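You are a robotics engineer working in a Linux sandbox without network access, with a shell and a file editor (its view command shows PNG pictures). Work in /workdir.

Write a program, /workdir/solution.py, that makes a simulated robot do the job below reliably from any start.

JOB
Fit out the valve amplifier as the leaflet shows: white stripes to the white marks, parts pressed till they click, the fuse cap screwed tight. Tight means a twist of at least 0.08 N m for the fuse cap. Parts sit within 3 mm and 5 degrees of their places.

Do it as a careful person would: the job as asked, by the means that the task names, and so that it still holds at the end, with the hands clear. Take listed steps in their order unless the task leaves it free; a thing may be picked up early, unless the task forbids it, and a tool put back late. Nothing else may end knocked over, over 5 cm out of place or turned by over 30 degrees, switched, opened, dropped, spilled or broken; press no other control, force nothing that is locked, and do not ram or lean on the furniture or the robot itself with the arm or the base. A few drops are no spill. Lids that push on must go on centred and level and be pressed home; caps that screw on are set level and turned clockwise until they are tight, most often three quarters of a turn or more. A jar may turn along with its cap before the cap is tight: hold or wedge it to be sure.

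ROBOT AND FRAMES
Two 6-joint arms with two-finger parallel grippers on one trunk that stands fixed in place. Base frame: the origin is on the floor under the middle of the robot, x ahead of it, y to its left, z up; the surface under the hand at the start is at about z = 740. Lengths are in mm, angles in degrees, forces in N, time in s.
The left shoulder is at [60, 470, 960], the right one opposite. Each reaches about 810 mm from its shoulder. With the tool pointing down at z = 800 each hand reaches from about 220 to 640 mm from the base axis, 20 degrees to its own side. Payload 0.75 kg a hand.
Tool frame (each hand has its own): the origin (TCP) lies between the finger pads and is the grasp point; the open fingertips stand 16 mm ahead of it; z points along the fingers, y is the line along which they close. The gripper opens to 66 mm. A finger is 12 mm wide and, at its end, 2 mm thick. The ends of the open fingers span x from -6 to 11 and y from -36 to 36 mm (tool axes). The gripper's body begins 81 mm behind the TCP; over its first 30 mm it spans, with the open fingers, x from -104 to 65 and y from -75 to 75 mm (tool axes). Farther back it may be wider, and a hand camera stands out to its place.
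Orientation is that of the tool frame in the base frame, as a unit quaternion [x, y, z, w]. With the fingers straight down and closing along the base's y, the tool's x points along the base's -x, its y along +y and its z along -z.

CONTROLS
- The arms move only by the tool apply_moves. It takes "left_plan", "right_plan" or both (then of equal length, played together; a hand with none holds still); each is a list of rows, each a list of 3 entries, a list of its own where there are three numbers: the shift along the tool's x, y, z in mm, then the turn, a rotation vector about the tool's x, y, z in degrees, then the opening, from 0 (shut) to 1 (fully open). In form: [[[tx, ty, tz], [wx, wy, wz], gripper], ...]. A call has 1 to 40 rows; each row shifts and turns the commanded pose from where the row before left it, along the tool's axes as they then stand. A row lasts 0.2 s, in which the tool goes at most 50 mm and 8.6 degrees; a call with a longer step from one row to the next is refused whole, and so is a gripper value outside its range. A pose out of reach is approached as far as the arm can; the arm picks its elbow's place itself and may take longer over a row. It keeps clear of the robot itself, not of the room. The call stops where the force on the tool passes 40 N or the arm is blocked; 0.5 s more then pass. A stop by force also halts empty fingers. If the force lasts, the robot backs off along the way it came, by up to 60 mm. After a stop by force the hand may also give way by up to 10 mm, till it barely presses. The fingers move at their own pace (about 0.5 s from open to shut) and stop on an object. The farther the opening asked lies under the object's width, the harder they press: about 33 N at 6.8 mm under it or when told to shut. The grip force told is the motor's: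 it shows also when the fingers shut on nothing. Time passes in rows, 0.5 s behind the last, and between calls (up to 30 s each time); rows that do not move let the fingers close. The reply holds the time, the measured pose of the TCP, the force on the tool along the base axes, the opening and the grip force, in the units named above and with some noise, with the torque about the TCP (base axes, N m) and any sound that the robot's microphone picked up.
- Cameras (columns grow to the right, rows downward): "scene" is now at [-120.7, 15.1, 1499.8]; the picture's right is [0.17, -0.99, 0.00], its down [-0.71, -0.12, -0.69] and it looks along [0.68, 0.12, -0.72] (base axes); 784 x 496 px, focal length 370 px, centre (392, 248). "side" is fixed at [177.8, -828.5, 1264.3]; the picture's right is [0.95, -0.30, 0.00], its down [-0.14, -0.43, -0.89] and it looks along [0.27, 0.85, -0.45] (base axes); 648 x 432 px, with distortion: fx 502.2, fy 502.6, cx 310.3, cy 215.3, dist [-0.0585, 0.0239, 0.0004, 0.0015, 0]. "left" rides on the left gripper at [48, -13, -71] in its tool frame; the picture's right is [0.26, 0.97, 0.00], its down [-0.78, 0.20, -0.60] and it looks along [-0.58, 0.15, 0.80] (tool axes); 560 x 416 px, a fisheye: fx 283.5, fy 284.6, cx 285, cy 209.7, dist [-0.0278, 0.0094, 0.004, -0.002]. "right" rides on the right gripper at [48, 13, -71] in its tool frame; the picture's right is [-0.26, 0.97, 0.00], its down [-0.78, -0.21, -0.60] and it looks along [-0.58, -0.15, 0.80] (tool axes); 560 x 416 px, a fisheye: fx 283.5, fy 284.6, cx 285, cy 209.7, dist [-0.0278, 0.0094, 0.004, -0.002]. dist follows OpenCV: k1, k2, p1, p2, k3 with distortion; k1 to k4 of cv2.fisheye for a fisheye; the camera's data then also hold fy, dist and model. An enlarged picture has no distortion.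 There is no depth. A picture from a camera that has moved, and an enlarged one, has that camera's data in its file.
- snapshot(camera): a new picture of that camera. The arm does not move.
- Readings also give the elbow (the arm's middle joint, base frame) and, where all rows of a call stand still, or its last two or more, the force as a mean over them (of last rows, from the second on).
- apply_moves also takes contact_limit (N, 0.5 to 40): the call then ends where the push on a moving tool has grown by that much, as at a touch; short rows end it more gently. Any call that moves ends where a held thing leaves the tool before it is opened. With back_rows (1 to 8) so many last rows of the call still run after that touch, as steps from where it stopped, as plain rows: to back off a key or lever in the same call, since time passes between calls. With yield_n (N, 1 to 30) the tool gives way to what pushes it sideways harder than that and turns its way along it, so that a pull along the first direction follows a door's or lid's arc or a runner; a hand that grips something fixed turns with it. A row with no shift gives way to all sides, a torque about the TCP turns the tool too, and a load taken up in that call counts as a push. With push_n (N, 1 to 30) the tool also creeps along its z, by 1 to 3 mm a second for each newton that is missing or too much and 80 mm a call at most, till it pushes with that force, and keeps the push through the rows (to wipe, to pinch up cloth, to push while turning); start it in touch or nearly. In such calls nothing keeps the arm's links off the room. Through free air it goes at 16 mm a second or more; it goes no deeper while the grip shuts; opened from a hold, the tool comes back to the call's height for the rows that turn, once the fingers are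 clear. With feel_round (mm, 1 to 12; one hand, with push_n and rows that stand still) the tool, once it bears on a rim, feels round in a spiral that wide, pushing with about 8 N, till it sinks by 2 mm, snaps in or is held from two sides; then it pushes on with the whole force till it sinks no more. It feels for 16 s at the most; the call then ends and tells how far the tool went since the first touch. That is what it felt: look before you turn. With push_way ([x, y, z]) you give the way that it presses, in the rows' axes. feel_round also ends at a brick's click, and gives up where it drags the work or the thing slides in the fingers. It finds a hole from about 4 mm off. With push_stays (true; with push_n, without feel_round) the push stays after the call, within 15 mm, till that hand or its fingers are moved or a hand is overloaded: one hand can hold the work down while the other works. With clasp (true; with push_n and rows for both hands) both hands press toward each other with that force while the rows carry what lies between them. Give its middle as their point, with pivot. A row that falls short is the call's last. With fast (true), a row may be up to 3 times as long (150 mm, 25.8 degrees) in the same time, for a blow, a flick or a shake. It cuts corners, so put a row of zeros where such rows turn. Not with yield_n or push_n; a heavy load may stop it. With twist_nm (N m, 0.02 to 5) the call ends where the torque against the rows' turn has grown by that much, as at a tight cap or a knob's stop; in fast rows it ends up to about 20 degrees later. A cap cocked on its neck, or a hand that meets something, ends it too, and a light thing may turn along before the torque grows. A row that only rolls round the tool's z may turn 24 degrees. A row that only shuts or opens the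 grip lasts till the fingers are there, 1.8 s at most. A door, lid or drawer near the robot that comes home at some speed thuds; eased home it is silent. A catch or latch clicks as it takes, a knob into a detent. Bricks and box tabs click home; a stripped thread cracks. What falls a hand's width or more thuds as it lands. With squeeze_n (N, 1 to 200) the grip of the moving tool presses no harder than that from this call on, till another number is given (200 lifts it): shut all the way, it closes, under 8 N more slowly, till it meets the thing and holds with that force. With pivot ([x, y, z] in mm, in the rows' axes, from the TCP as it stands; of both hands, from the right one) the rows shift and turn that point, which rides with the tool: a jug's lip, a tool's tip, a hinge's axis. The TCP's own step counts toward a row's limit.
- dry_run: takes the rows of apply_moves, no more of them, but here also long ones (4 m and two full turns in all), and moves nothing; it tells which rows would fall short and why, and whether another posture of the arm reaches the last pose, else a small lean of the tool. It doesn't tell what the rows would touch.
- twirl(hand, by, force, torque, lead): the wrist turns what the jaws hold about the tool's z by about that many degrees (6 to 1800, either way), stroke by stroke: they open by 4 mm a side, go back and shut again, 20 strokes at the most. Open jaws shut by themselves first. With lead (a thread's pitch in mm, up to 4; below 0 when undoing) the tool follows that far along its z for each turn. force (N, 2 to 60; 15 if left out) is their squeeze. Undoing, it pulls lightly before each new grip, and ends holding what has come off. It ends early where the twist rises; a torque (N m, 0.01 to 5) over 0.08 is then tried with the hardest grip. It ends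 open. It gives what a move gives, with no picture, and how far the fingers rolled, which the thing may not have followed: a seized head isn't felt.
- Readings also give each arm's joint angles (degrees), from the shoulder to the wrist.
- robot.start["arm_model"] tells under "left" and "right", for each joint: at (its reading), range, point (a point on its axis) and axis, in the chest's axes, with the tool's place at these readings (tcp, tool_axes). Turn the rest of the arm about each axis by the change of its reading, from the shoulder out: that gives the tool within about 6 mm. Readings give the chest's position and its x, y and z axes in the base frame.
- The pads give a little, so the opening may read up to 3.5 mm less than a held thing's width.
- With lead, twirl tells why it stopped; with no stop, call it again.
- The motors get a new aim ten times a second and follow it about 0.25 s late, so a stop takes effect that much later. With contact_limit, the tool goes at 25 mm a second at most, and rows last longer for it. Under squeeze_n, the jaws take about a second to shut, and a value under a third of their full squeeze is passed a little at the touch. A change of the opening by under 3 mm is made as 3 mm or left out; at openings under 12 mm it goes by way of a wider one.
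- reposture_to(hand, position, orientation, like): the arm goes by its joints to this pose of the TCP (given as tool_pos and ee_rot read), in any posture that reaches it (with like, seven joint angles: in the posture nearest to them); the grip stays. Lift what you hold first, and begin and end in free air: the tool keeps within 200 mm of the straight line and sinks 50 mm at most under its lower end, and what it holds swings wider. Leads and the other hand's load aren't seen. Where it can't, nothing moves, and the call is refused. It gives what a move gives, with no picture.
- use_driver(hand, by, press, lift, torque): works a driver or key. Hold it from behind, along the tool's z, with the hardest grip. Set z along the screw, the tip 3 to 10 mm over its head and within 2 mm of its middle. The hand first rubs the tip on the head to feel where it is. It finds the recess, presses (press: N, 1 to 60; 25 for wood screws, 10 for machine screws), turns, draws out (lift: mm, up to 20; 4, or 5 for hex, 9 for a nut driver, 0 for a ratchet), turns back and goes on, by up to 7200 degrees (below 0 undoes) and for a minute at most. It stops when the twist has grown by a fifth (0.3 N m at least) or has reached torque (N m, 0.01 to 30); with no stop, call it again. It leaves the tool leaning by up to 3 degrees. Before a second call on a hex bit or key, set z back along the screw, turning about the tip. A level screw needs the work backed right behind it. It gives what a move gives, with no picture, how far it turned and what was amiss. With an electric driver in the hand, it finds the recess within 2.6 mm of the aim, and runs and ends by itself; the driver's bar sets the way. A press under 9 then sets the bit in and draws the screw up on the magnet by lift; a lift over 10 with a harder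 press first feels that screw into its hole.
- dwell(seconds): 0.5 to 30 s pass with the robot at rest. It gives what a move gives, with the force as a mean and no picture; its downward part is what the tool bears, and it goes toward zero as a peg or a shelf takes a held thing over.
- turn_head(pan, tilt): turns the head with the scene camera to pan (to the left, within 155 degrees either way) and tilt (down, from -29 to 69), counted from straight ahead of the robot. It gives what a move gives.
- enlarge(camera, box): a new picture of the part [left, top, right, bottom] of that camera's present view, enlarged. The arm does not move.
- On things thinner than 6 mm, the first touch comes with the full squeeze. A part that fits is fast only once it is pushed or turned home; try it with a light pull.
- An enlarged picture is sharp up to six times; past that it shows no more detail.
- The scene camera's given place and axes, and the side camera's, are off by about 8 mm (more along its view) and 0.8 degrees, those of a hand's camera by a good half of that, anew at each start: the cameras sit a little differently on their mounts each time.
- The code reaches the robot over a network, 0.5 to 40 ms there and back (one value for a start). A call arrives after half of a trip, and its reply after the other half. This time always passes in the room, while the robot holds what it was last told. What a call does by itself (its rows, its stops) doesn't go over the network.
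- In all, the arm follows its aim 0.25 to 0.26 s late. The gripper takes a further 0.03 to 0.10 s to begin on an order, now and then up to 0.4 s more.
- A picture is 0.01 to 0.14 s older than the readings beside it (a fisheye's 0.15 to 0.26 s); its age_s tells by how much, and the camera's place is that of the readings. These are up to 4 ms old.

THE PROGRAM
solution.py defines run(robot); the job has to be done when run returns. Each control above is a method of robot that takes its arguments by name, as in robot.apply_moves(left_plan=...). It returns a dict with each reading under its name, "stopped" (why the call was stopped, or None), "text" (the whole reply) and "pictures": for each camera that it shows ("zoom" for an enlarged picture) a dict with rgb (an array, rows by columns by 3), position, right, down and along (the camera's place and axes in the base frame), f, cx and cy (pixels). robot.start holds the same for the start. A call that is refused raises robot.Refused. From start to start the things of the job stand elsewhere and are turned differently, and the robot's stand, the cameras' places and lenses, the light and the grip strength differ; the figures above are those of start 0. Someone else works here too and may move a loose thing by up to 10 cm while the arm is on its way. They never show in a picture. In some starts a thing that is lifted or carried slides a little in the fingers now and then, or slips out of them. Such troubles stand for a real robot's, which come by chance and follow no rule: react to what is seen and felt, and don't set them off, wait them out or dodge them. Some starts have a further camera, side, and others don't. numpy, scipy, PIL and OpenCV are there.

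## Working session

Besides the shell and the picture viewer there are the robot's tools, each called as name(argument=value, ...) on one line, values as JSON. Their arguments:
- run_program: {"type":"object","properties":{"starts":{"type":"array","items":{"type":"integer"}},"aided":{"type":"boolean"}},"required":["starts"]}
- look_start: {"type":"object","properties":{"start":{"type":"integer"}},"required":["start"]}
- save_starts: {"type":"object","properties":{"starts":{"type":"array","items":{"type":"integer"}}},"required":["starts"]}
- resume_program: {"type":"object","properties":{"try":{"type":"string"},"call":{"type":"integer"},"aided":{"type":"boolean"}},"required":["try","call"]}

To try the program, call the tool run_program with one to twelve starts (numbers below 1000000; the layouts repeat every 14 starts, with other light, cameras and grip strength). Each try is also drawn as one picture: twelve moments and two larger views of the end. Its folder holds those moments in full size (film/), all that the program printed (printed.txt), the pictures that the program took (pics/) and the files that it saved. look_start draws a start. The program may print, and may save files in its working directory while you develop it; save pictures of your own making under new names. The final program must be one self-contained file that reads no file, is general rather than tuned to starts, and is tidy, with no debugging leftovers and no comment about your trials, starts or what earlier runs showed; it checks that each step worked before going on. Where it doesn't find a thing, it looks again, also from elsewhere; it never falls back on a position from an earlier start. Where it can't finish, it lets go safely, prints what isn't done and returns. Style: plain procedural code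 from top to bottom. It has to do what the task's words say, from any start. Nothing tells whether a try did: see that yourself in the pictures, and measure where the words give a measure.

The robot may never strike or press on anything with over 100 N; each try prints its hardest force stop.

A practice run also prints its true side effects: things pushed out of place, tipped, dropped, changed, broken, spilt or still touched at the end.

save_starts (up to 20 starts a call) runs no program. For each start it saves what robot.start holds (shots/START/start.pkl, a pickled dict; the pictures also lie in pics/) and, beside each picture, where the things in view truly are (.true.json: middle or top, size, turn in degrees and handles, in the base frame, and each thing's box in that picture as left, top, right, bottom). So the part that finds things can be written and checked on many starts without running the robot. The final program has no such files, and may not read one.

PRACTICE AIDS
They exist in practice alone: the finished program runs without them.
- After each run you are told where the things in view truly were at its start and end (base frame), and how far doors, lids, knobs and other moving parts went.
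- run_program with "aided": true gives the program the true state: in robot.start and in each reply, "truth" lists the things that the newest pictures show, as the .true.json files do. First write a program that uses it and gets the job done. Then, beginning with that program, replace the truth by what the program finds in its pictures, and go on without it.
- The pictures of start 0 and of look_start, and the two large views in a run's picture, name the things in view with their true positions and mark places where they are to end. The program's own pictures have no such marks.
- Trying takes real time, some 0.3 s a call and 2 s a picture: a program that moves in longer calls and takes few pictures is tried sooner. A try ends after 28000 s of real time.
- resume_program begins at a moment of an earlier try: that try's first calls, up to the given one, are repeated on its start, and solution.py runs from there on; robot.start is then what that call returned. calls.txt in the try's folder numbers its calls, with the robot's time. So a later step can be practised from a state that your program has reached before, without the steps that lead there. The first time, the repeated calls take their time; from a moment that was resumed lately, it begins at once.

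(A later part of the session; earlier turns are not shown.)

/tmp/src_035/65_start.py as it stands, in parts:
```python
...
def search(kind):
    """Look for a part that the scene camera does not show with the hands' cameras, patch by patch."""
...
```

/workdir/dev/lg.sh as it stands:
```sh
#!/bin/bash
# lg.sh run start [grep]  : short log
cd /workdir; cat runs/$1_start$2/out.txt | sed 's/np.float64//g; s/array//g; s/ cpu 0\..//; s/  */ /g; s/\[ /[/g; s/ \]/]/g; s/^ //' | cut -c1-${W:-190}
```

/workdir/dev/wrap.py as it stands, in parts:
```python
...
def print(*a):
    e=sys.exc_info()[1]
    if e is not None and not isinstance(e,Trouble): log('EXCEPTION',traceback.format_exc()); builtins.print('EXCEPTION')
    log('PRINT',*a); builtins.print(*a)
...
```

```bash
cd /workdir; echo "--- 141"; W=230 sh dev/lg.sh 035 141 | sed -n '/survey/,/JOB 0/p' | grep -vE "chassis_fit" | cut -d' ' -f2- | head -30; echo "--- 144"; W=230 sh dev/lg.sh 035 144 | sed -n '/survey/,/JOB 0/p' | grep -vE "chassis_fit" | cut -d' ' -f2- | head -50
```

```text
--- 141
#44 survey 22s 15 of 15 transfo/s80(551,-364) capacit/l78(569,-184) capacit/l64(664,-258) fuse ca/s86(639,-384) black k/s78(503,-283) brown-b/l50(790,486) large v/l49(591,456) large v/l41(547,253) screen/l62(410,408) screen/l
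#48 look_closely v24 grey knob standing 83/79s 82/79s 82/79s moved [0. -2. 1.] 0
#51 close_on ['right', (25.0)] (True, 23.4)
#52 pick_up [] ('grey knob', 'right', 'z12 t-24 turn-45', 'cost 0.0', False, ([422.4, -111.3, 740.7]), 'q', ([37.4, 37.1, 91.4, 29.2, 41.5, -76.2])) cpu 1.8
#57 set_down ['right'] [440. -188.3 748.]
#57 choose_handles [] [('left', ([-105., -18., 12.]), 15, 0.4), ('right', ([105., -18., 12.]), 39, 1.2)]
#79 drag [] (([342.2, 25.1, 788. , -0. , -0. , -90.3]), [28.1, 28.9])
#80 TEXT apply_moves stopped in row 1 (left hand): the force on the tool passed its limit at 40 N (the readings are from after the stop); the commanded pose is now the measured one stopped in row 1 (left hand): the force on 
#81 TROUBLE a move was stopped (stopped in row 1 (left hand): the force on the tool passed its limit at 40 N (the readings are from after the stop); the commanded pose is now the measured one) in ['persist', 'draw_up', 'slid
#81 PRINT Trouble: a move was stopped (stopped in row 1 (left hand): the force on the tool passed its limit at 40 N (the readings are from after the stop); the commanded pose is now the measured one).
#86 fit v25 scene check_chassis score 0.85 sup 577 moved [-1.6 -0.2 -0. -0. -0. -0.]
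#86 check_chassis [] ((1.6), ([342. , 26.7, 788. , -0. , -0. , -90.3]))
#92 survey 18s 15 of 15 transfo/s81(551,-364) capacit/l80(568,-186) capacit/l64(660,-258) fuse ca/s86(639,-384) black k/s78(503,-283) brown-b/l51(790,485) large v/l49(591,456) large v/l42(548,253) screen/l61(410,408) screen/
#92 ======== JOB 0 transformer cover
#191 survey 16s 13 of 13 capacit/l82(571,-186) capacit/l65(662,-258) fuse ca/s81(671,-371) black k/s79(504,-282) brown-b/l51(789,485) large v/l50(591,456) large v/l40(547,253) screen/l61(410,408) screen/l58(365,260) small v/
#191 ======== JOB 2 fuse cap
#191 CHECKPOINT job 2
#191 make_room [] 
#193 look_closely v64 fuse cap standing 57/57s 38/38i moved [-2. 2. 1.] 0
#199 close_on ['right', (26.0)] (True, 24.2)
#200 pick_up [] ('fuse cap', 'right', 'z15 t-12 turn105', 'cost 0.8', True, ([669.9, -369.9, 747.9]), 'q', ([9.1, 58.3, 44.6, 1.6, 64.1, -6.7]))
#200 CHECKPOINT taken
#201 line_up ['right'] ('z21 t-13 turn105', 'q', ([51.1, 39.8, 66.6, -12.3, 80.5, 129.1]))
#204 fit v66 right load_seen score 0.55 sup 35 moved [1.1 0.3 0.9 -0.2 -2.1 -0.1]
#204 LOAD views 2 foot [4.9 4.5 45.5] lean [-2. -1.7] change [1.1 0.3 0.9 -0.2 -2.1 -0.1]
#210 bear_down ['right', 16.5, 0] (([-2.2, 2.3, 21.2, 0.7, 0.9, 0.2]), 'F', ([1.1, 2.6, 2.7]), 'w', 24.2)
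#211 bear_down ['right', 16.5, 2] (([-1.5, 0.8, 17.7, 0.3, 0.7, -0.1]), 'F', ([-1.9, -2.6, 2.4]), 'w', 24.2)
#211 sinks_past ['right', 20] True
#214 fit v69 right load_seen score 0.67 sup 45 moved [-0.1 -0. 0.3 0.3 -1. -0.]
#214 LOAD views 2 foot [-1.5 0.4 17.9] lean [-0.4 -0.5] change [-0.1 -0. 0.3 0.3 -1. -0.]
--- 144
#44 survey 23s 15 of 15 transfo/s89(545,-356) capacit/l85(694,-287) capacit/l69(671,-211) fuse ca/s84(619,-331) black k/s77(460,-289) brown-b/l66(541,164) large v/l56(489,222) large v/l49(703,397) screen/l70(447,419) screen/s
#46 choose_handles [] [('left', ([105., -18., 12.]), 7, 0.6), ('right', ([-30., 60., 12.]), 40, 1.6)]
#63 TEXT apply_moves stopped in row 3 (left hand): the arm was blocked; the commanded pose is now the measured one stopped in row 3 (left hand): the arm was blocked; the commanded pose is now the measured one
#65 TROUBLE a move was stopped (stopped in row 3 (left hand): the arm was blocked; the commanded pose is now the measured one) in ['draw_up', 'slide_chassis', 'drag', 'play', 'play']
#65 PRINT Trouble: a move was stopped (stopped in row 3 (left hand): the arm was blocked; the commanded pose is now the measured one).
#71 fit v24 scene check_chassis score 0.86 sup 552 moved [11.1 2.5 0. -0. -0. -0.9]
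#71 check_chassis [] ((13.5), ([437.3, 17.1, 788. , 0. , 0. , 169.]))
#77 survey 22s 15 of 15 transfo/s89(545,-356) capacit/l85(694,-287) capacit/l68(671,-211) fuse ca/s84(619,-331) black k/s77(460,-289) brown-b/l63(541,164) large v/l57(489,222) large v/l48(703,397) screen/l69(447,419) screen/
#79 choose_handles [] [('left', ([105., -18., 12.]), 0, 0.3), ('right', ([-105., 52., 26.]), 15, 0.6)]
#91 TEXT apply_moves stopped in row 2 (left hand): the arm was blocked; the commanded pose is now the measured one stopped in row 2 (left hand): the arm was blocked; the commanded pose is now the measured one
#93 TROUBLE a move was stopped (stopped in row 2 (left hand): the arm was blocked; the commanded pose is now the measured one) in ['draw_up', 'slide_chassis', 'drag', 'play', 'play']
#93 PRINT Trouble: a move was stopped (stopped in row 2 (left hand): the arm was blocked; the commanded pose is now the measured one).
#101 fit v31 scene check_chassis score 0.87 sup 563 moved [4.1 -0.5 0. 0. 0. 0.2]
#101 check_chassis [] ((4.6), ([403.1, 25.3, 788. , 0. , 0. , 175.4]))
#107 survey 18s 15 of 15 transfo/s88(544,-355) capacit/l84(694,-287) capacit/l67(671,-211) fuse ca/s84(619,-331) black k/s77(460,-289) brown-b/l62(541,164) large v/l57(492,223) large v/l49(703,397) screen/l69(448,419) screen
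#107 ======== JOB 0 transformer cover
#815 survey 1s 1 of 1 grey kn/s78(305,-234)
#815 ======== JOB 13 grey knob
#815 CHECKPOINT job 13
#815 CHECKPOINT taken
#816 line_up ['left'] ('z14 t-18 turn165', 'q', ([36.3, 48.3, 58. , 18.5, 69.5, -78.9]))
#819 fit v237 left load_seen score 0.70 sup 65 moved [0.2 0.5 0.2 -0. -0.1 -0.2]
#819 twist 0.1
#819 LOAD views 2 foot [-0.1 3.3 28.] lean [-0.2 -0.2] change [0.2 0.5 0.2 -0. -0.1 -0.2]
#822 bear_down ['left', 9.5, 0] (([-0.6, 0.1, 12.2, -0. , 0. , 0.2]), 'F', ([-0.3, -0.9, 3.7]), 'w', 23.5)
#823 bear_down ['left', 9.5, 2] (([0. , -1.1, 9.7, -0.2, 0.1, -0.1]), 'F', ([-2. , 0.6, 2.7]), 'w', 23.5)
#823 sinks_past ['left', 13] True
#826 fit v240 left load_seen score 0.67 sup 62 moved [-0. -0.2 0.1 -0.1 0. 0.]
#826 twist 0.1
#826 LOAD views 2 foot [0. -1.2 10.1] lean [0.1 0.2] change [-0. -0.2 0.1 -0.1 0. 0.]
#827 bear_down ['left', -2] (([-0.6, -0.3, 1.7, 0.2, 0. , -0.1]), 'F', ([1.2, -0.5, 7.4]), 'w', 23.5)
#828 bear_down ['left', (-3.3), 5] (([-0.7, -0.4, 1.3, -0.6, 0.7, -0.4]), 'F', ([2.3, -0.8, 14.3]), 'w', 23.5)
#829 TEXT apply_moves None heard: snap
#829 bear_down ['left', (-3.7), 10] (([-0.8, -0.9, 0.5, -1.4, 1.2, -0.9]), 'F', ([-10.2, 4.8, 18.7]), 'w', 23.5)
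#830 bear_down ['left', (0.4)] (([-0.2, -0.7, 1. , -0.4, 0.5, -0.7]), 'F', ([-7.1, 4.3, 0.8]), 'w', 23.5)
#830 press_home ['left'] heard: snap
#832 ======== JOB 14 grey knob
#832 CHECKPOINT job 14
#832 make_room [] 
#835 look_closely v242 grey knob standing 83/78s 83/78s 83/78s moved [1. -2. 1.] 0
#838 close_on ['right', (25.0)] (True, 24.0)
#839 pick_up [] ('grey knob', 'right', 'z12 t-24 turn90', 'cost 12.0', False, ([307.1, -236.2, 741.]), 'q', ([30.4, 17.7, 128.9, 41.8, 34.9, -111.7])) cpu 1.3
#844 set_down ['right'] [290. -152.4 740.] cpu 1.1
#844 make_room [] 
#847 look_closely v243 grey knob standing 82/65s 82/65s 82/65s moved [-4. 1. 1.] 0
#853 close_on ['left', (25.0)] (True, 24.0)
#854 pick_up [] ('grey knob', 'left', 'z12 t-24 turn180', 'cost 2.4', True, ([285.5, -151.6, 740.9]), 'q', ([71.4, 61.9, 43.5, -5.9, 52.1, 14.6])) cpu 1.2
#854 CHECKPOINT taken
#855 line_up ['left'] ('z13 t-24 turn-180', 'q', ([45.8, 22.6, 107.4, 30. , 37.4, -70.4]))
#858 fit v245 left load_seen score 0.61 sup 53 moved [0.1 0.8 0.1 0.7 0. 0.2]
```

```bash
cd /workdir; for s in 141 149 151 153 140; do echo "--- $s"; W=170 sh dev/lg.sh 035 $s | grep -E "line_up \[|LOAD|TEXT.*stopped" | awk '/TEXT/{print "   STOP",$2,$9,$10,$11,$12,$13,$14,$15,$16} /line_up/{h=$4; f=1; next} /LOAD/&&f{print $2,h,$7,$8,$9; f=0}' | tr '\n' ';'; echo; done; sed -n 78,86p runs/035_start141/calls.txt; grep -n "#80" runs/035_start141/out.txt | cut -c1-700
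```

```text
--- 141
   STOP #80 (left hand): the force on the tool passed;#118 ['left'] [-2.9 -1.5 63.8];#153 ['right'] [-1. 1.8 40.8];#204 ['right'] [4.9 4.5 45.5];   STOP #250 (right hand): the torque grew by the amount;   STOP #257 (right hand): the torque grew by the amount;#287 ['left'] [-0.2 0.5 28.1];#327 ['left'] [-2.1 -0.8 25.8];#379 ['right'] [-0.8 -2.3 25.7];#452 ['right'] [1.4 -1.3 26.];#498 ['right'] [-1.3 0.2 30.2];#540 ['right'] [-0.7 -2.2 86.2];#608 ['right'] [-2.4 -1.6 87.5];#659 ['left'] [0.4 -0.8 87.6];#722 ['right'] [0.6 6.1 32.5];#773 ['right'] [-2.9 0.4 30.6];#800 ['right'] [-1.9 -0.4 30.3];#828 ['right'] [1.2 -2.2 29.4];#854 ['right'] [-0.5 1.8 31.9];
--- 149
   STOP #83 (right hand): the held thing left the tool;;#107 ['right'] [2.9 0.5 67.8];#143 ['right'] [1.5 -2.2 38.2];#165 ['right'] [3.3 -1.3 33.2];   STOP #207 (left hand): the torque grew by the amount;   STOP #213 (left hand): the torque grew by the amount;#239 ['left'] [0.9 0.1 25.];#283 ['left'] [0.2 1.6 31.7];#329 ['right'] [-1.5 0.2 24.4];#385 ['right'] [-5.6 -0.5 23.8];#464 ['right'] [1.8 -4.4 27.3];#539 ['right'] [-1.3 -0.1 87.7];#598 ['right'] [-0.8 -3.6 85.7];#660 ['right'] [-1.1 -2.5 28.];#710 ['right'] [-0.9 -1.2 28.4];#748 ['left'] [-1.7 -2.5 24.7];#788 ['left'] [-1. -1.3 24.8];#830 ['left'] [-2.4 1.6 28.2];
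--- 151
#125 ['left'] [-1. -0.4 67.8];#173 ['right'] [2.5 -2.1 30.1];#199 ['right'] [-0.3 1.8 37.3];   STOP #233 (right hand): the torque grew by the amount;   STOP #239 (right hand): the torque grew by the amount;#264 ['left'] [1.1 6. 26.7];#308 ['left'] [-3.1 1.7 28.3];#403 ['left'] [-1.1 0.9 24.8];#448 ['right'] [-0. -1.4 24.3];#499 ['right'] [0.1 -0.8 27.2];#560 ['left'] [-2.3 -0.6 32.3];#601 ['right'] [-0.6 -1.3 86.4];#659 ['right'] [1.2 -3.2 84.];#724 ['right'] [2.2 0.8 30.];   STOP #749 (left hand): the held thing left the tool;;#791 ['right'] [0.3 -1.2 28.8];#816 ['right'] [-1. 0.6 28.2];#843 ['right'] [-3.6 1.4 31.7];#905 ['right'] [0.1 -0.5 31.4];
--- 153
#89 ['right'] [0.1 -1.3 66.1];#125 ['right'] [0.1 0.9 32.7];#152 ['right'] [1. 2.4 37.1];   STOP #191 (left hand): the torque grew by the amount;   STOP #198 (left hand): the torque grew by the amount;#229 ['left'] [0.7 0.4 28.5];#269 ['left'] [0.8 3.7 28.2];   STOP #293 (left hand): the held thing left the tool;;#354 ['right'] [3. -2.6 27.8];#418 ['right'] [0.7 3.5 29.8];#470 ['right'] [3.1 1.4 30.1];#512 ['right'] [4. -1.6 86.5];#569 ['right'] [2.1 2.3 87.3];#624 ['right'] [2.1 -1.3 28.8];#679 ['right'] [2.4 3.7 26.6];#720 ['left'] [1.4 -0.6 28.6];#760 ['left'] [-2.6 0.9 30.9];#803 ['left'] [0.3 0.3 25.4];
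--- 140
#96 ['right'] [-1. -1.3 64.7];#135 ['right'] [-2.6 2.6 32.8];#162 ['right'] [0.9 1.5 33.1];   STOP #199 (left hand): the torque grew by the amount;   STOP #205 (left hand): the torque grew by the amount;#235 ['left'] [1.4 -1.8 23.1];#280 ['left'] [-1.3 0.4 30.2];#324 ['right'] [2. -0.5 27.3];#373 ['right'] [3.2 -0.4 26.3];#439 ['right'] [-1.6 1. 28.9];#485 ['right'] [-2.2 4.4 90.1];#539 ['right'] [1.5 0.7 88.6];#598 ['right'] [0.6 1.8 29.5];#651 ['right'] [1.1 0.3 27.4];#679 ['right'] [3. 1.7 28.2];#705 ['right'] [1.9 2.8 27.7];#742 ['left'] [3.4 4. 27.8];
78 162.0 s apply_moves
79 162.9 s apply_moves
80 163.7 s apply_moves
81 164.4 s reposture_to
82 165.3 s apply_moves
83 166.2 s apply_moves
84 170.5 s apply_moves
85 174.7 s apply_moves
86 174.7 s enlarge
44: 162.9 #80   TEXT apply_moves stopped in row 1 (left hand): the force on the tool passed its limit at 40 N (the readings are from after the stop); the commanded pose is now the measured one stopped in row 1 (left hand): the force on the tool passed its limit at 40 N (the readings are from after the stop); the commanded pose is now the measured one
649:1478.7 #800   fit v249 scene chassis_fit score 0.85 sup 148 moved [ 0.1 -0.   0.2  0.1 -0.  -0. ]
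650:1478.7 #800   fit v248 right load_seen score 0.66 sup 105 moved [-0.1  0.1 -1.7 -0.1  0.3  0.6]
651:1478.7 #800   twist 1.0
652:1478.7 #800   LOAD views 2 foot [-1.9 -0.4 30.3] lean [ 0.4 -0. ] change [-0.1  0.1 -1.7 -0.1  0.3  0.6]
653:1486.1 #806 bear_down ['right', 9.5, 0] (array([ 0.2, -0.5, 10.6,  0.1, -0. , -0.1]), 'F', array([-1. , -1.1,  3.1]), 'w', 33.1) cpu 0.0
654:1486.1 #806 sinks_past ['right', 13] True cpu 0.0
655:1486.1 #807   fit v250 right chassis_fit score 0.80 sup 137 moved [ 0.8 -0.1 -1.3 -0.1 -0.  -0.1]
656:1486.1 #809   fit v252 scene chassis_fit score 0.85 sup 147 moved [ 0.1 -0.   0.2  0.1 -0.  -0. ]
657:1486.1 #809   fit v251 right load_seen score 0.71 sup 124 moved [-0.  -0.   0.1 -0.   0.  -0.1]
658:1486.1 #809   twist -0.2
659:1486.1 #809   LOAD views 2 foot [ 0.1 -0.8 10.7] lean [-0.  -0.1] change [-0.  -0.   0.1 -0.   0.  -0.1]
```

```bash
cd /workdir; cat > /tmp/rel.py <<'E'
import re,glob,numpy as np
rows=[]
for d in sorted(glob.glob('/workdir/runs/03[145]_start*')):
    L=open(d+'/out.txt').read().splitlines(); job=''; last=[]
    for l in L:
        m=re.search(r'=+ JOB (\d+) (.*)',l)
        if m: job=m[2]
        if 'bear_down' in l:
            a=re.findall(r'array\(\[(.*?)\]\)',l); last.append([np.array([float(x) for x in s.split(',')]) for s in a])
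        if 'press_home' in l and 'snap' in l:
            rows.append((last[-1][0][2]-last[-2][0][2],np.hypot(*(last[-1][0][:2]-last[-2][0][:2])),last[-2][1][2],last[-1][1][2],job,d[-12:]))
rows.sort(reverse=True)
for r in rows[:16]: print('%.1f lat %.1f F %.1f -> %.1f'%r[:4],*r[4:])
a=np.array([r[:4] for r in rows]); print(len(a),np.percentile(a,[5,50,95],axis=0).round(1))
E
python /tmp/rel.py
```

```text
1.5 lat 4.3 F 19.3 -> -4.4 capacitor 035_start141
0.9 lat 0.3 F 21.4 -> 0.1 capacitor 035_start140
0.7 lat 1.8 F 9.2 -> 0.9 capacitor /031_start43
0.7 lat 1.0 F 24.6 -> 0.6 small valve 035_start140
0.6 lat 3.9 F 25.4 -> 4.1 screen /031_start49
0.6 lat 1.7 F 23.5 -> -0.2 screen /031_start47
0.6 lat 0.6 F 24.3 -> -0.3 capacitor /031_start47
0.6 lat 0.6 F 23.0 -> 1.9 brown-based valve 035_start144
0.5 lat 1.4 F 19.8 -> -13.5 grey knob 035_start145
0.5 lat 1.1 F 28.4 -> -1.6 small valve /031_start43
0.5 lat 0.6 F 29.8 -> -1.1 small valve /031_start49
0.5 lat 0.6 F 18.7 -> 0.8 grey knob 035_start144
0.5 lat 0.4 F 18.1 -> -0.2 capacitor 035_start144
0.5 lat 0.1 F 13.6 -> 0.5 capacitor 035_start145
0.4 lat 0.2 F 21.9 -> 6.0 capacitor 035_start144
0.4 lat 1.7 F 26.5 -> -0.9 small valve 035_start144
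203 [[-0.4  0.1 15.  -6.2]
 [ 0.1  0.4 20.6  1.1]
 [ 0.5  2.3 28.   7.5]]
```

```bash
cd /workdir; echo "--- 141"; W=200 sh dev/lg.sh 035 141 | sed -n '/JOB 8 /,/JOB 9/p' | grep -vE "chassis_fit|CHECKP|PRINT" | cut -d' ' -f2- | head -62
```

```text
--- 141
#514 ======== JOB 8 screen
#514 make_room [] 
#517 look_closely v143 screen lying 72/64l 72/64l moved [-0. -1. -0.] 178
#521 close_on ['left', (36.0)] (True, 33.5)
#522 pick_up [] ('screen', 'left', 'z38 t-90 turn-90', 'cost 0.1', False, ([295.4, 289.1, 758.2]), 'q', ([35.7, 18.8, 121.9, 0.5, 40.7, 12.9])) cpu 2.3
#523 fit v144 left load_seen score 0.62 sup 58 moved [-0.2 -0.2 0. 0.1 0.4 -0.]
#523 lies_as_it_did ['left'] (True, (0.62), 'z39 t-90 turn-90')
#525 fit v145 scene show score 0.87 sup 82 moved [2.3 -0.5 -0.4 0.5 1.5 0.]
#527 fit v146 scene show score 0.79 sup 63 moved [0.2 1.6 -2.4 0.5 3.9 -0.]
#527 end_is_closed [] (np.False_, (0.93830029964447))
#527 plan_handover ['left'] ('z62 t-24 turn-165', 'cost 3.1', ([331.6, -53.3, 1092.2])) cpu 3.6
#529 fit v147 left load_seen score 0.79 sup 75 moved [-2.9 -0.2 0.9 -0.2 4.9 0.]
#529 lies_as_it_did ['left'] (True, (0.79), 'z37 t95 turn-90')
#531 fit v148 right hand_over score 0.88 sup 80 moved [-1.8 1.6 -2.9 -0.4 -0.1 -0.]
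#533 close_on ['right', (36.0)] (True, 34.3)
#537 line_up ['right'] ('z63 t-24 turn-165', 'q', ([65.3, 54.1, 28.6, 4.1, 73.4, -9.3]))
#540 fit v150 right load_seen score 0.74 sup 93 moved [0.4 0.5 1.4 0.6 -0.2 -0.]
#540 LOAD views 2 foot [-0.7 -2.2 86.2] lean [0.7 -0.2] change [0.4 0.5 1.4 0.6 -0.2 -0.]
#546 bear_down ['right', 65.5, 0] (([0. , 0.6, 72.8, 0.3, 0.1, -0.]), 'F', ([7.2, 14.8, 1.7]), 'w', 33.9)
#547 bear_down ['right', 65.5, 2] (([0.7, -0.9, 67.7, -0.1, -0.1, 0.]), 'F', ([7.1, 16.5, 1.9]), 'w', 33.9)
#548 bear_down ['right', 65.5, 4] (([1.3, -5.5, 54.9, -1.3, -0.2, -0.]), 'F', ([6.2, 12.3, 0.2]), 'w', 33.9)
#548 sinks_past ['right', 69] True
#551 fit v153 right load_seen score 0.80 sup 100 moved [-0.6 1.4 -0. 1.4 0.6 -0.]
#551 LOAD views 2 foot [4.1 -1. 54.9] lean [0.3 0.3] change [-0.6 1.4 -0. 1.4 0.6 -0.]
#555 fit v156 right load_seen score 0.71 sup 90 moved [-0.9 2.2 -0. 2.1 0.9 -0.]
#555 LOAD views 2 foot [-1.8 1.2 80.9] lean [2. -0.2] change [-0.9 2.2 -0. 2.1 0.9 -0.]
#555 TROUBLE a place is out of reach in ['seat_part', 'pass_rim', 'sinks_past', 'straight', 'line']
#558 fit v158 scene check_chassis score 0.87 sup 435 moved [-0. 0.1 -0. 0. 0. 0.]
#558 check_chassis [] ((0.2), ([342.1, 26.7, 788. , -0. , -0. , -90.3]))
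#564 survey 7s 6 of 6 black k/s79(504,-282) large v/l54(360,412) large v/l43(548,253) screen/l63(410,408) grey kn/s76(443,-187) grey kn/s76(467,-337)
#564 ======== JOB 8 screen
#564 TROUBLE the seat of the screen is out of reach in ['fit_part', 'fit_part', 'seat_part', 'seat_part', 'line_up']
#577 survey 8s 7 of 7 black k/s79(504,-282) large v/l54(360,412) large v/l43(547,253) screen/l62(413,409) screen/l61(542,-408) grey kn/s75(443,-187) grey kn/s75(467,-337)
#577 set_down ['right'] [467.5 -337.4 748.1] cpu 10.6
#578 fit v171 scene check_chassis score 0.87 sup 435 moved [0. -0. -0. -0. -0. -0.]
#578 check_chassis [] ((0.0), ([342.1, 26.7, 788. , -0. , -0. , -90.3]))
#584 survey 8s 7 of 7 black k/s78(504,-282) large v/l53(360,413) large v/l43(548,253) screen/l62(410,408) screen/l60(542,-408) grey kn/s75(443,-187) grey kn/s75(467,-337)
#584 ======== JOB 8 screen
#584 make_room [] 
#586 look_closely v178 screen lying 85/78l 85/78l moved [-3. -2. 2.] 1
#589 close_on ['left', (36.0)] (True, 33.1)
#590 pick_up [] ('screen', 'left', 'z38 t-90 turn90', 'cost 0.1', False, ([407.6, 405.8, 765.2]), 'q', ([8.4, 24. , 110.5, 0.1, 45.4, 18.])) cpu 1.8
#591 fit v179 left load_seen score 0.74 sup 68 moved [-0.2 0.2 -0.1 0.2 -0. -0.]
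#591 lies_as_it_did ['left'] (True, (0.74), 'z38 t-90 turn90')
#593 fit v180 scene show score 0.84 sup 79 moved [-6.2 -0.4 -0.3 -1.2 -0.1 0.]
#595 fit v181 scene show score 0.84 sup 62 moved [-6.3 -1.4 0. -0.5 0.7 -0.]
#595 end_is_closed [] (np.False_, (0.9401298880577085))
#595 plan_handover ['left'] ('z62 t-24 turn15', 'cost 3.2', ([331.4, -54.5, 1091.9])) cpu 2.5
#597 fit v182 left load_seen score 0.76 sup 69 moved [3.4 0.2 -0. 0.3 -0.2 -0.]
#597 lies_as_it_did ['left'] (True, (0.76), 'z38 t90 turn90')
#599 fit v183 right hand_over score 0.90 sup 76 moved [1.5 -1.7 -3.9 0.4 0.3 0.]
#601 close_on ['right', (36.0)] (True, 34.3)
#605 line_up ['right'] ('z62 t-24 turn15', 'q', ([65.3, 55.2, 26.4, 4.1, 74. , -9.2]))
#608 fit v185 right load_seen score 0.69 sup 89 moved [-0.3 0.1 0.9 -0.6 -0. 0.]
#608 LOAD views 2 foot [-2.4 -1.6 87.5] lean [1.3 -0.1] change [-0.3 0.1 0.9 -0.6 -0. 0.]
#611 bear_down ['right', 65.5, 0] (([-1.5, 0.4, 64.2, 0.2, 0.3, -0.2]), 'F', ([7.5, 18.5, 0.6]), 'w', 34.3)
#611 sinks_past ['right', 69] True
#614 fit v188 right load_seen score 0.75 sup 98 moved [0. -0. -0.1 0.1 -0. 0.]
#614 LOAD views 2 foot [1.3 1.5 64.3] lean [-0.4 -0.1] change [0. -0. -0.1 0.1 -0. 0.]
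#617 fit v191 right load_seen score 0.74 sup 96 moved [0. 0. -0.1 0.1 -0. 0.]
#617 LOAD views 2 foot [1.2 1.5 64.5] lean [-0.3 -0.1] change [0. 0. -0.1 0.1 -0. 0.]
#623 bear_down ['right', 9.5, 0] (([-0.6, 0.7, 8.1, 0.2, 0. , 0.]), 'F', ([-2. , -4.1, 2.7]), 'w', 34.3)
```

```bash
cd /workdir; echo "--- 151"; W=200 sh dev/lg.sh 035 151 | sed -n '/JOB 5 /,/JOB 6/p;/JOB 7 /,/JOB 8/p' | grep -E "JOB|pick_up|handover|line_up|TROUBLE|LOAD|stripe_turn|set_down|lies_as" | cut -d' ' -f2- | cut -c1-170| head -70
```

```text
--- 151
#323 ======== JOB 5 small valve
#331 pick_up [] ('small valve', 'left', 'z7 t100 turn-84', 'cost 7.8', False, ([580.3, 341.7, 756.2]), 'q', ([10.3, 54.3, 53.9, 8. , 81.2, 9.1])) cpu 3.5
#332 lies_as_it_did ['left'] (True, (0.65), 'z2 t102 turn-84')
#334 stripe_turn [] (4.0, 0, [(0.0, 0), (0.0, 0), (0.0, 0)])
#336 stripe_turn [] (4.0, 0, [(0.0, 0), (0.0, 0), (0.0, 0), (0.0, 0)])
#338 stripe_turn [] (4.0, 0, [(0.0, 0), (0.0, 0), (0.0, 0), (0.0, 0), (0.0, 0)])
#340 stripe_turn [] (4.0, 0, [(0.0, 0), (0.0, 0), (0.0, 0), (0.0, 0), (0.0, 0), (0.0, 0)])
#340 plan_handover ['left'] ('z45 t-30 turn-90', 'cost 4.5', ([442.1, -36.5, 1012.2])) cpu 3.1
#342 lies_as_it_did ['left'] (True, (0.68), 'z2 t104 turn92')
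#350 stripe_turn [] (0.0, 0, [(0.0, 0)])
#352 stripe_turn [] (-18.7, 1, [(0.0, 0), (0.63, -19)])
#354 stripe_turn [] (-18.7, 2, [(0.0, 0), (0.63, -19), (0.45, -18)])
#354 TROUBLE the seat of the small valve is out of reach in ['fit_part', 'fit_part', 'seat_part', 'seat_part', 'line_up']
#367 set_down ['right'] [365.7 -144.1 740.1] cpu 17.3
#374 ======== JOB 5 small valve
#381 pick_up [] ('small valve', 'right', 'z18 t100 turn-90', 'cost 0.8', False, ([464.8, -164.5, 758.]), 'q', ([38.4, 44.6, 73.4, -7. , 68.3, -45.1])) cpu 2.0
#382 lies_as_it_did ['right'] (True, (0.62), 'z19 t99 turn-90')
#384 stripe_turn [] (144.5, 0, [(0.0, 0), (0.0, 0), (0.0, 0)])
#386 stripe_turn [] (167.9, 1, [(0.0, 0), (0.0, 0), (0.0, 0), (0.84, 168)])
#386 plan_handover ['right'] ('z45 t-0 turn-165', 'cost 0.9', ([330.8, 23.2, 1086.1]))
#388 lies_as_it_did ['right'] (True, (0.7), 'z18 t102 turn102')
#395 stripe_turn [] (0.0, 0, [(0.0, 0)])
#397 stripe_turn [] (2.6, 1, [(0.0, 0), (0.36, 2)])
#399 stripe_turn [] (1.6, 2, [(0.0, 0), (0.36, 2), (0.91, 1)])
#400 line_up ['left'] ('z45 t-0 turn-167', 'q', ([49.8, 19.1, 99.7, -0.1, 61.3, 62.7]))
#403 LOAD views 2 foot [-1.1 0.9 24.8] lean [1.1 -2.5] change [-0.4 1.8 -0.9 2.4 0.7 0.]
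#408 LOAD views 2 foot [0.1 -0.3 6.7] lean [0.1 -0.] change [-0.1 0. -0.2 0.1 0.2 0.]
#414 ======== JOB 6 small valve
#463 ======== JOB 7 brown-based valve
#473 pick_up [] ('brown-based valve', 'left', 'z32 t-100 turn90', 'cost 0.4', False, ([621.8, 355.3, 761.1]), 'q', ([12.4, 55.8, 50.3, 6.9, 76.7, -112.1])) cpu 2.1
#474 lies_as_it_did ['left'] (True, (0.58), 'z32 t-100 turn91')
#476 stripe_turn [] (144.5, 0, [(0.0, 0), (0.01, -92), (0.0, 0)])
#478 stripe_turn [] (-147.0, 0, [(0.0, 0), (0.01, -92), (0.0, 0), (0.0, 0)])
#480 stripe_turn [] (-167.5, 1, [(0.0, 0), (0.01, -92), (0.0, 0), (0.0, 0), (1.0, -167)])
#480 plan_handover ['left'] ('z57 t-18 turn-120', 'cost 3.3', ([325.4, -52. , 1014.7])) cpu 1.6
#482 lies_as_it_did ['left'] (True, (0.66), 'z31 t-101 turn-102')
#491 stripe_turn [] (0.0, 0, [(0.0, 0)])
#493 stripe_turn [] (2.5, 1, [(0.0, 0), (0.65, 2)])
#495 stripe_turn [] (2.3, 2, [(0.0, 0), (0.65, 2), (0.25, 2)])
#496 line_up ['right'] ('z57 t-18 turn-122', 'q', ([57.9, 57.8, 28.3, -0.1, 76.7, 0.4]))
#499 LOAD views 2 foot [0.1 -0.8 27.2] lean [1.2 -1.3] change [-1.1 1.5 -1.4 1.6 1.3 -0.]
#499 TROUBLE a place is out of reach in ['seat_part', 'pass_rim', 'sinks_past', 'straight', 'line']
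#508 ======== JOB 7 brown-based valve
#508 stripe_turn [] (0.0, 0, [(0.0, 0)])
#510 stripe_turn [] (0.3, 1, [(0.0, 0), (0.62, 0)])
#512 stripe_turn [] (0.0, 2, [(0.0, 0), (0.62, 0), (0.31, 0)])
#512 TROUBLE the seat of the brown-based valve is out of reach in ['fit_part', 'fit_part', 'seat_part', 'seat_part', 'line_up']
#525 set_down ['right'] [365.7 -144. 740.1] cpu 11.6
#532 ======== JOB 7 brown-based valve
#538 pick_up [] ('brown-based valve', 'right', 'z32 t100 turn-90', 'cost 0.5', False, ([485.8, -312.5, 760.]), 'q', ([20.8, 33.7, 93.9, -11.6, 51.7, -93.])) cpu 1.5
#539 lies_as_it_did ['right'] (True, (0.68), 'z34 t99 turn-90')
#541 stripe_turn [] (-116.5, 1, [(0.0, 0), (0.29, -116), (0.0, 0)])
#541 plan_handover ['right'] ('z57 t-0 turn30', 'cost 1.5', ([323.1, 129. , 1008.5])) cpu 5.3
#543 lies_as_it_did ['right'] (True, (0.7), 'z33 t98 turn27')
#552 stripe_turn [] (0.0, 0, [(0.0, 0)])
#554 stripe_turn [] (8.6, 1, [(0.0, 0), (0.48, 8)])
#556 stripe_turn [] (8.1, 2, [(0.0, 0), (0.48, 8), (0.82, 8)])
#557 line_up ['left'] ('z57 t-0 turn22', 'q', ([49.4, 36.7, 65.8, 0.1, 77.5, -109.]))
#560 LOAD views 2 foot [-2.3 -0.6 32.3] lean [0.5 -1.8] change [-0.4 1.4 2.7 1.8 0.3 -0.]
#569 LOAD views 2 foot [-0.3 0.1 9.4] lean [-0.1 0.4] change [0. -0. -0.1 -0.8 -0.3 0.]
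#575 ======== JOB 8 screen
```

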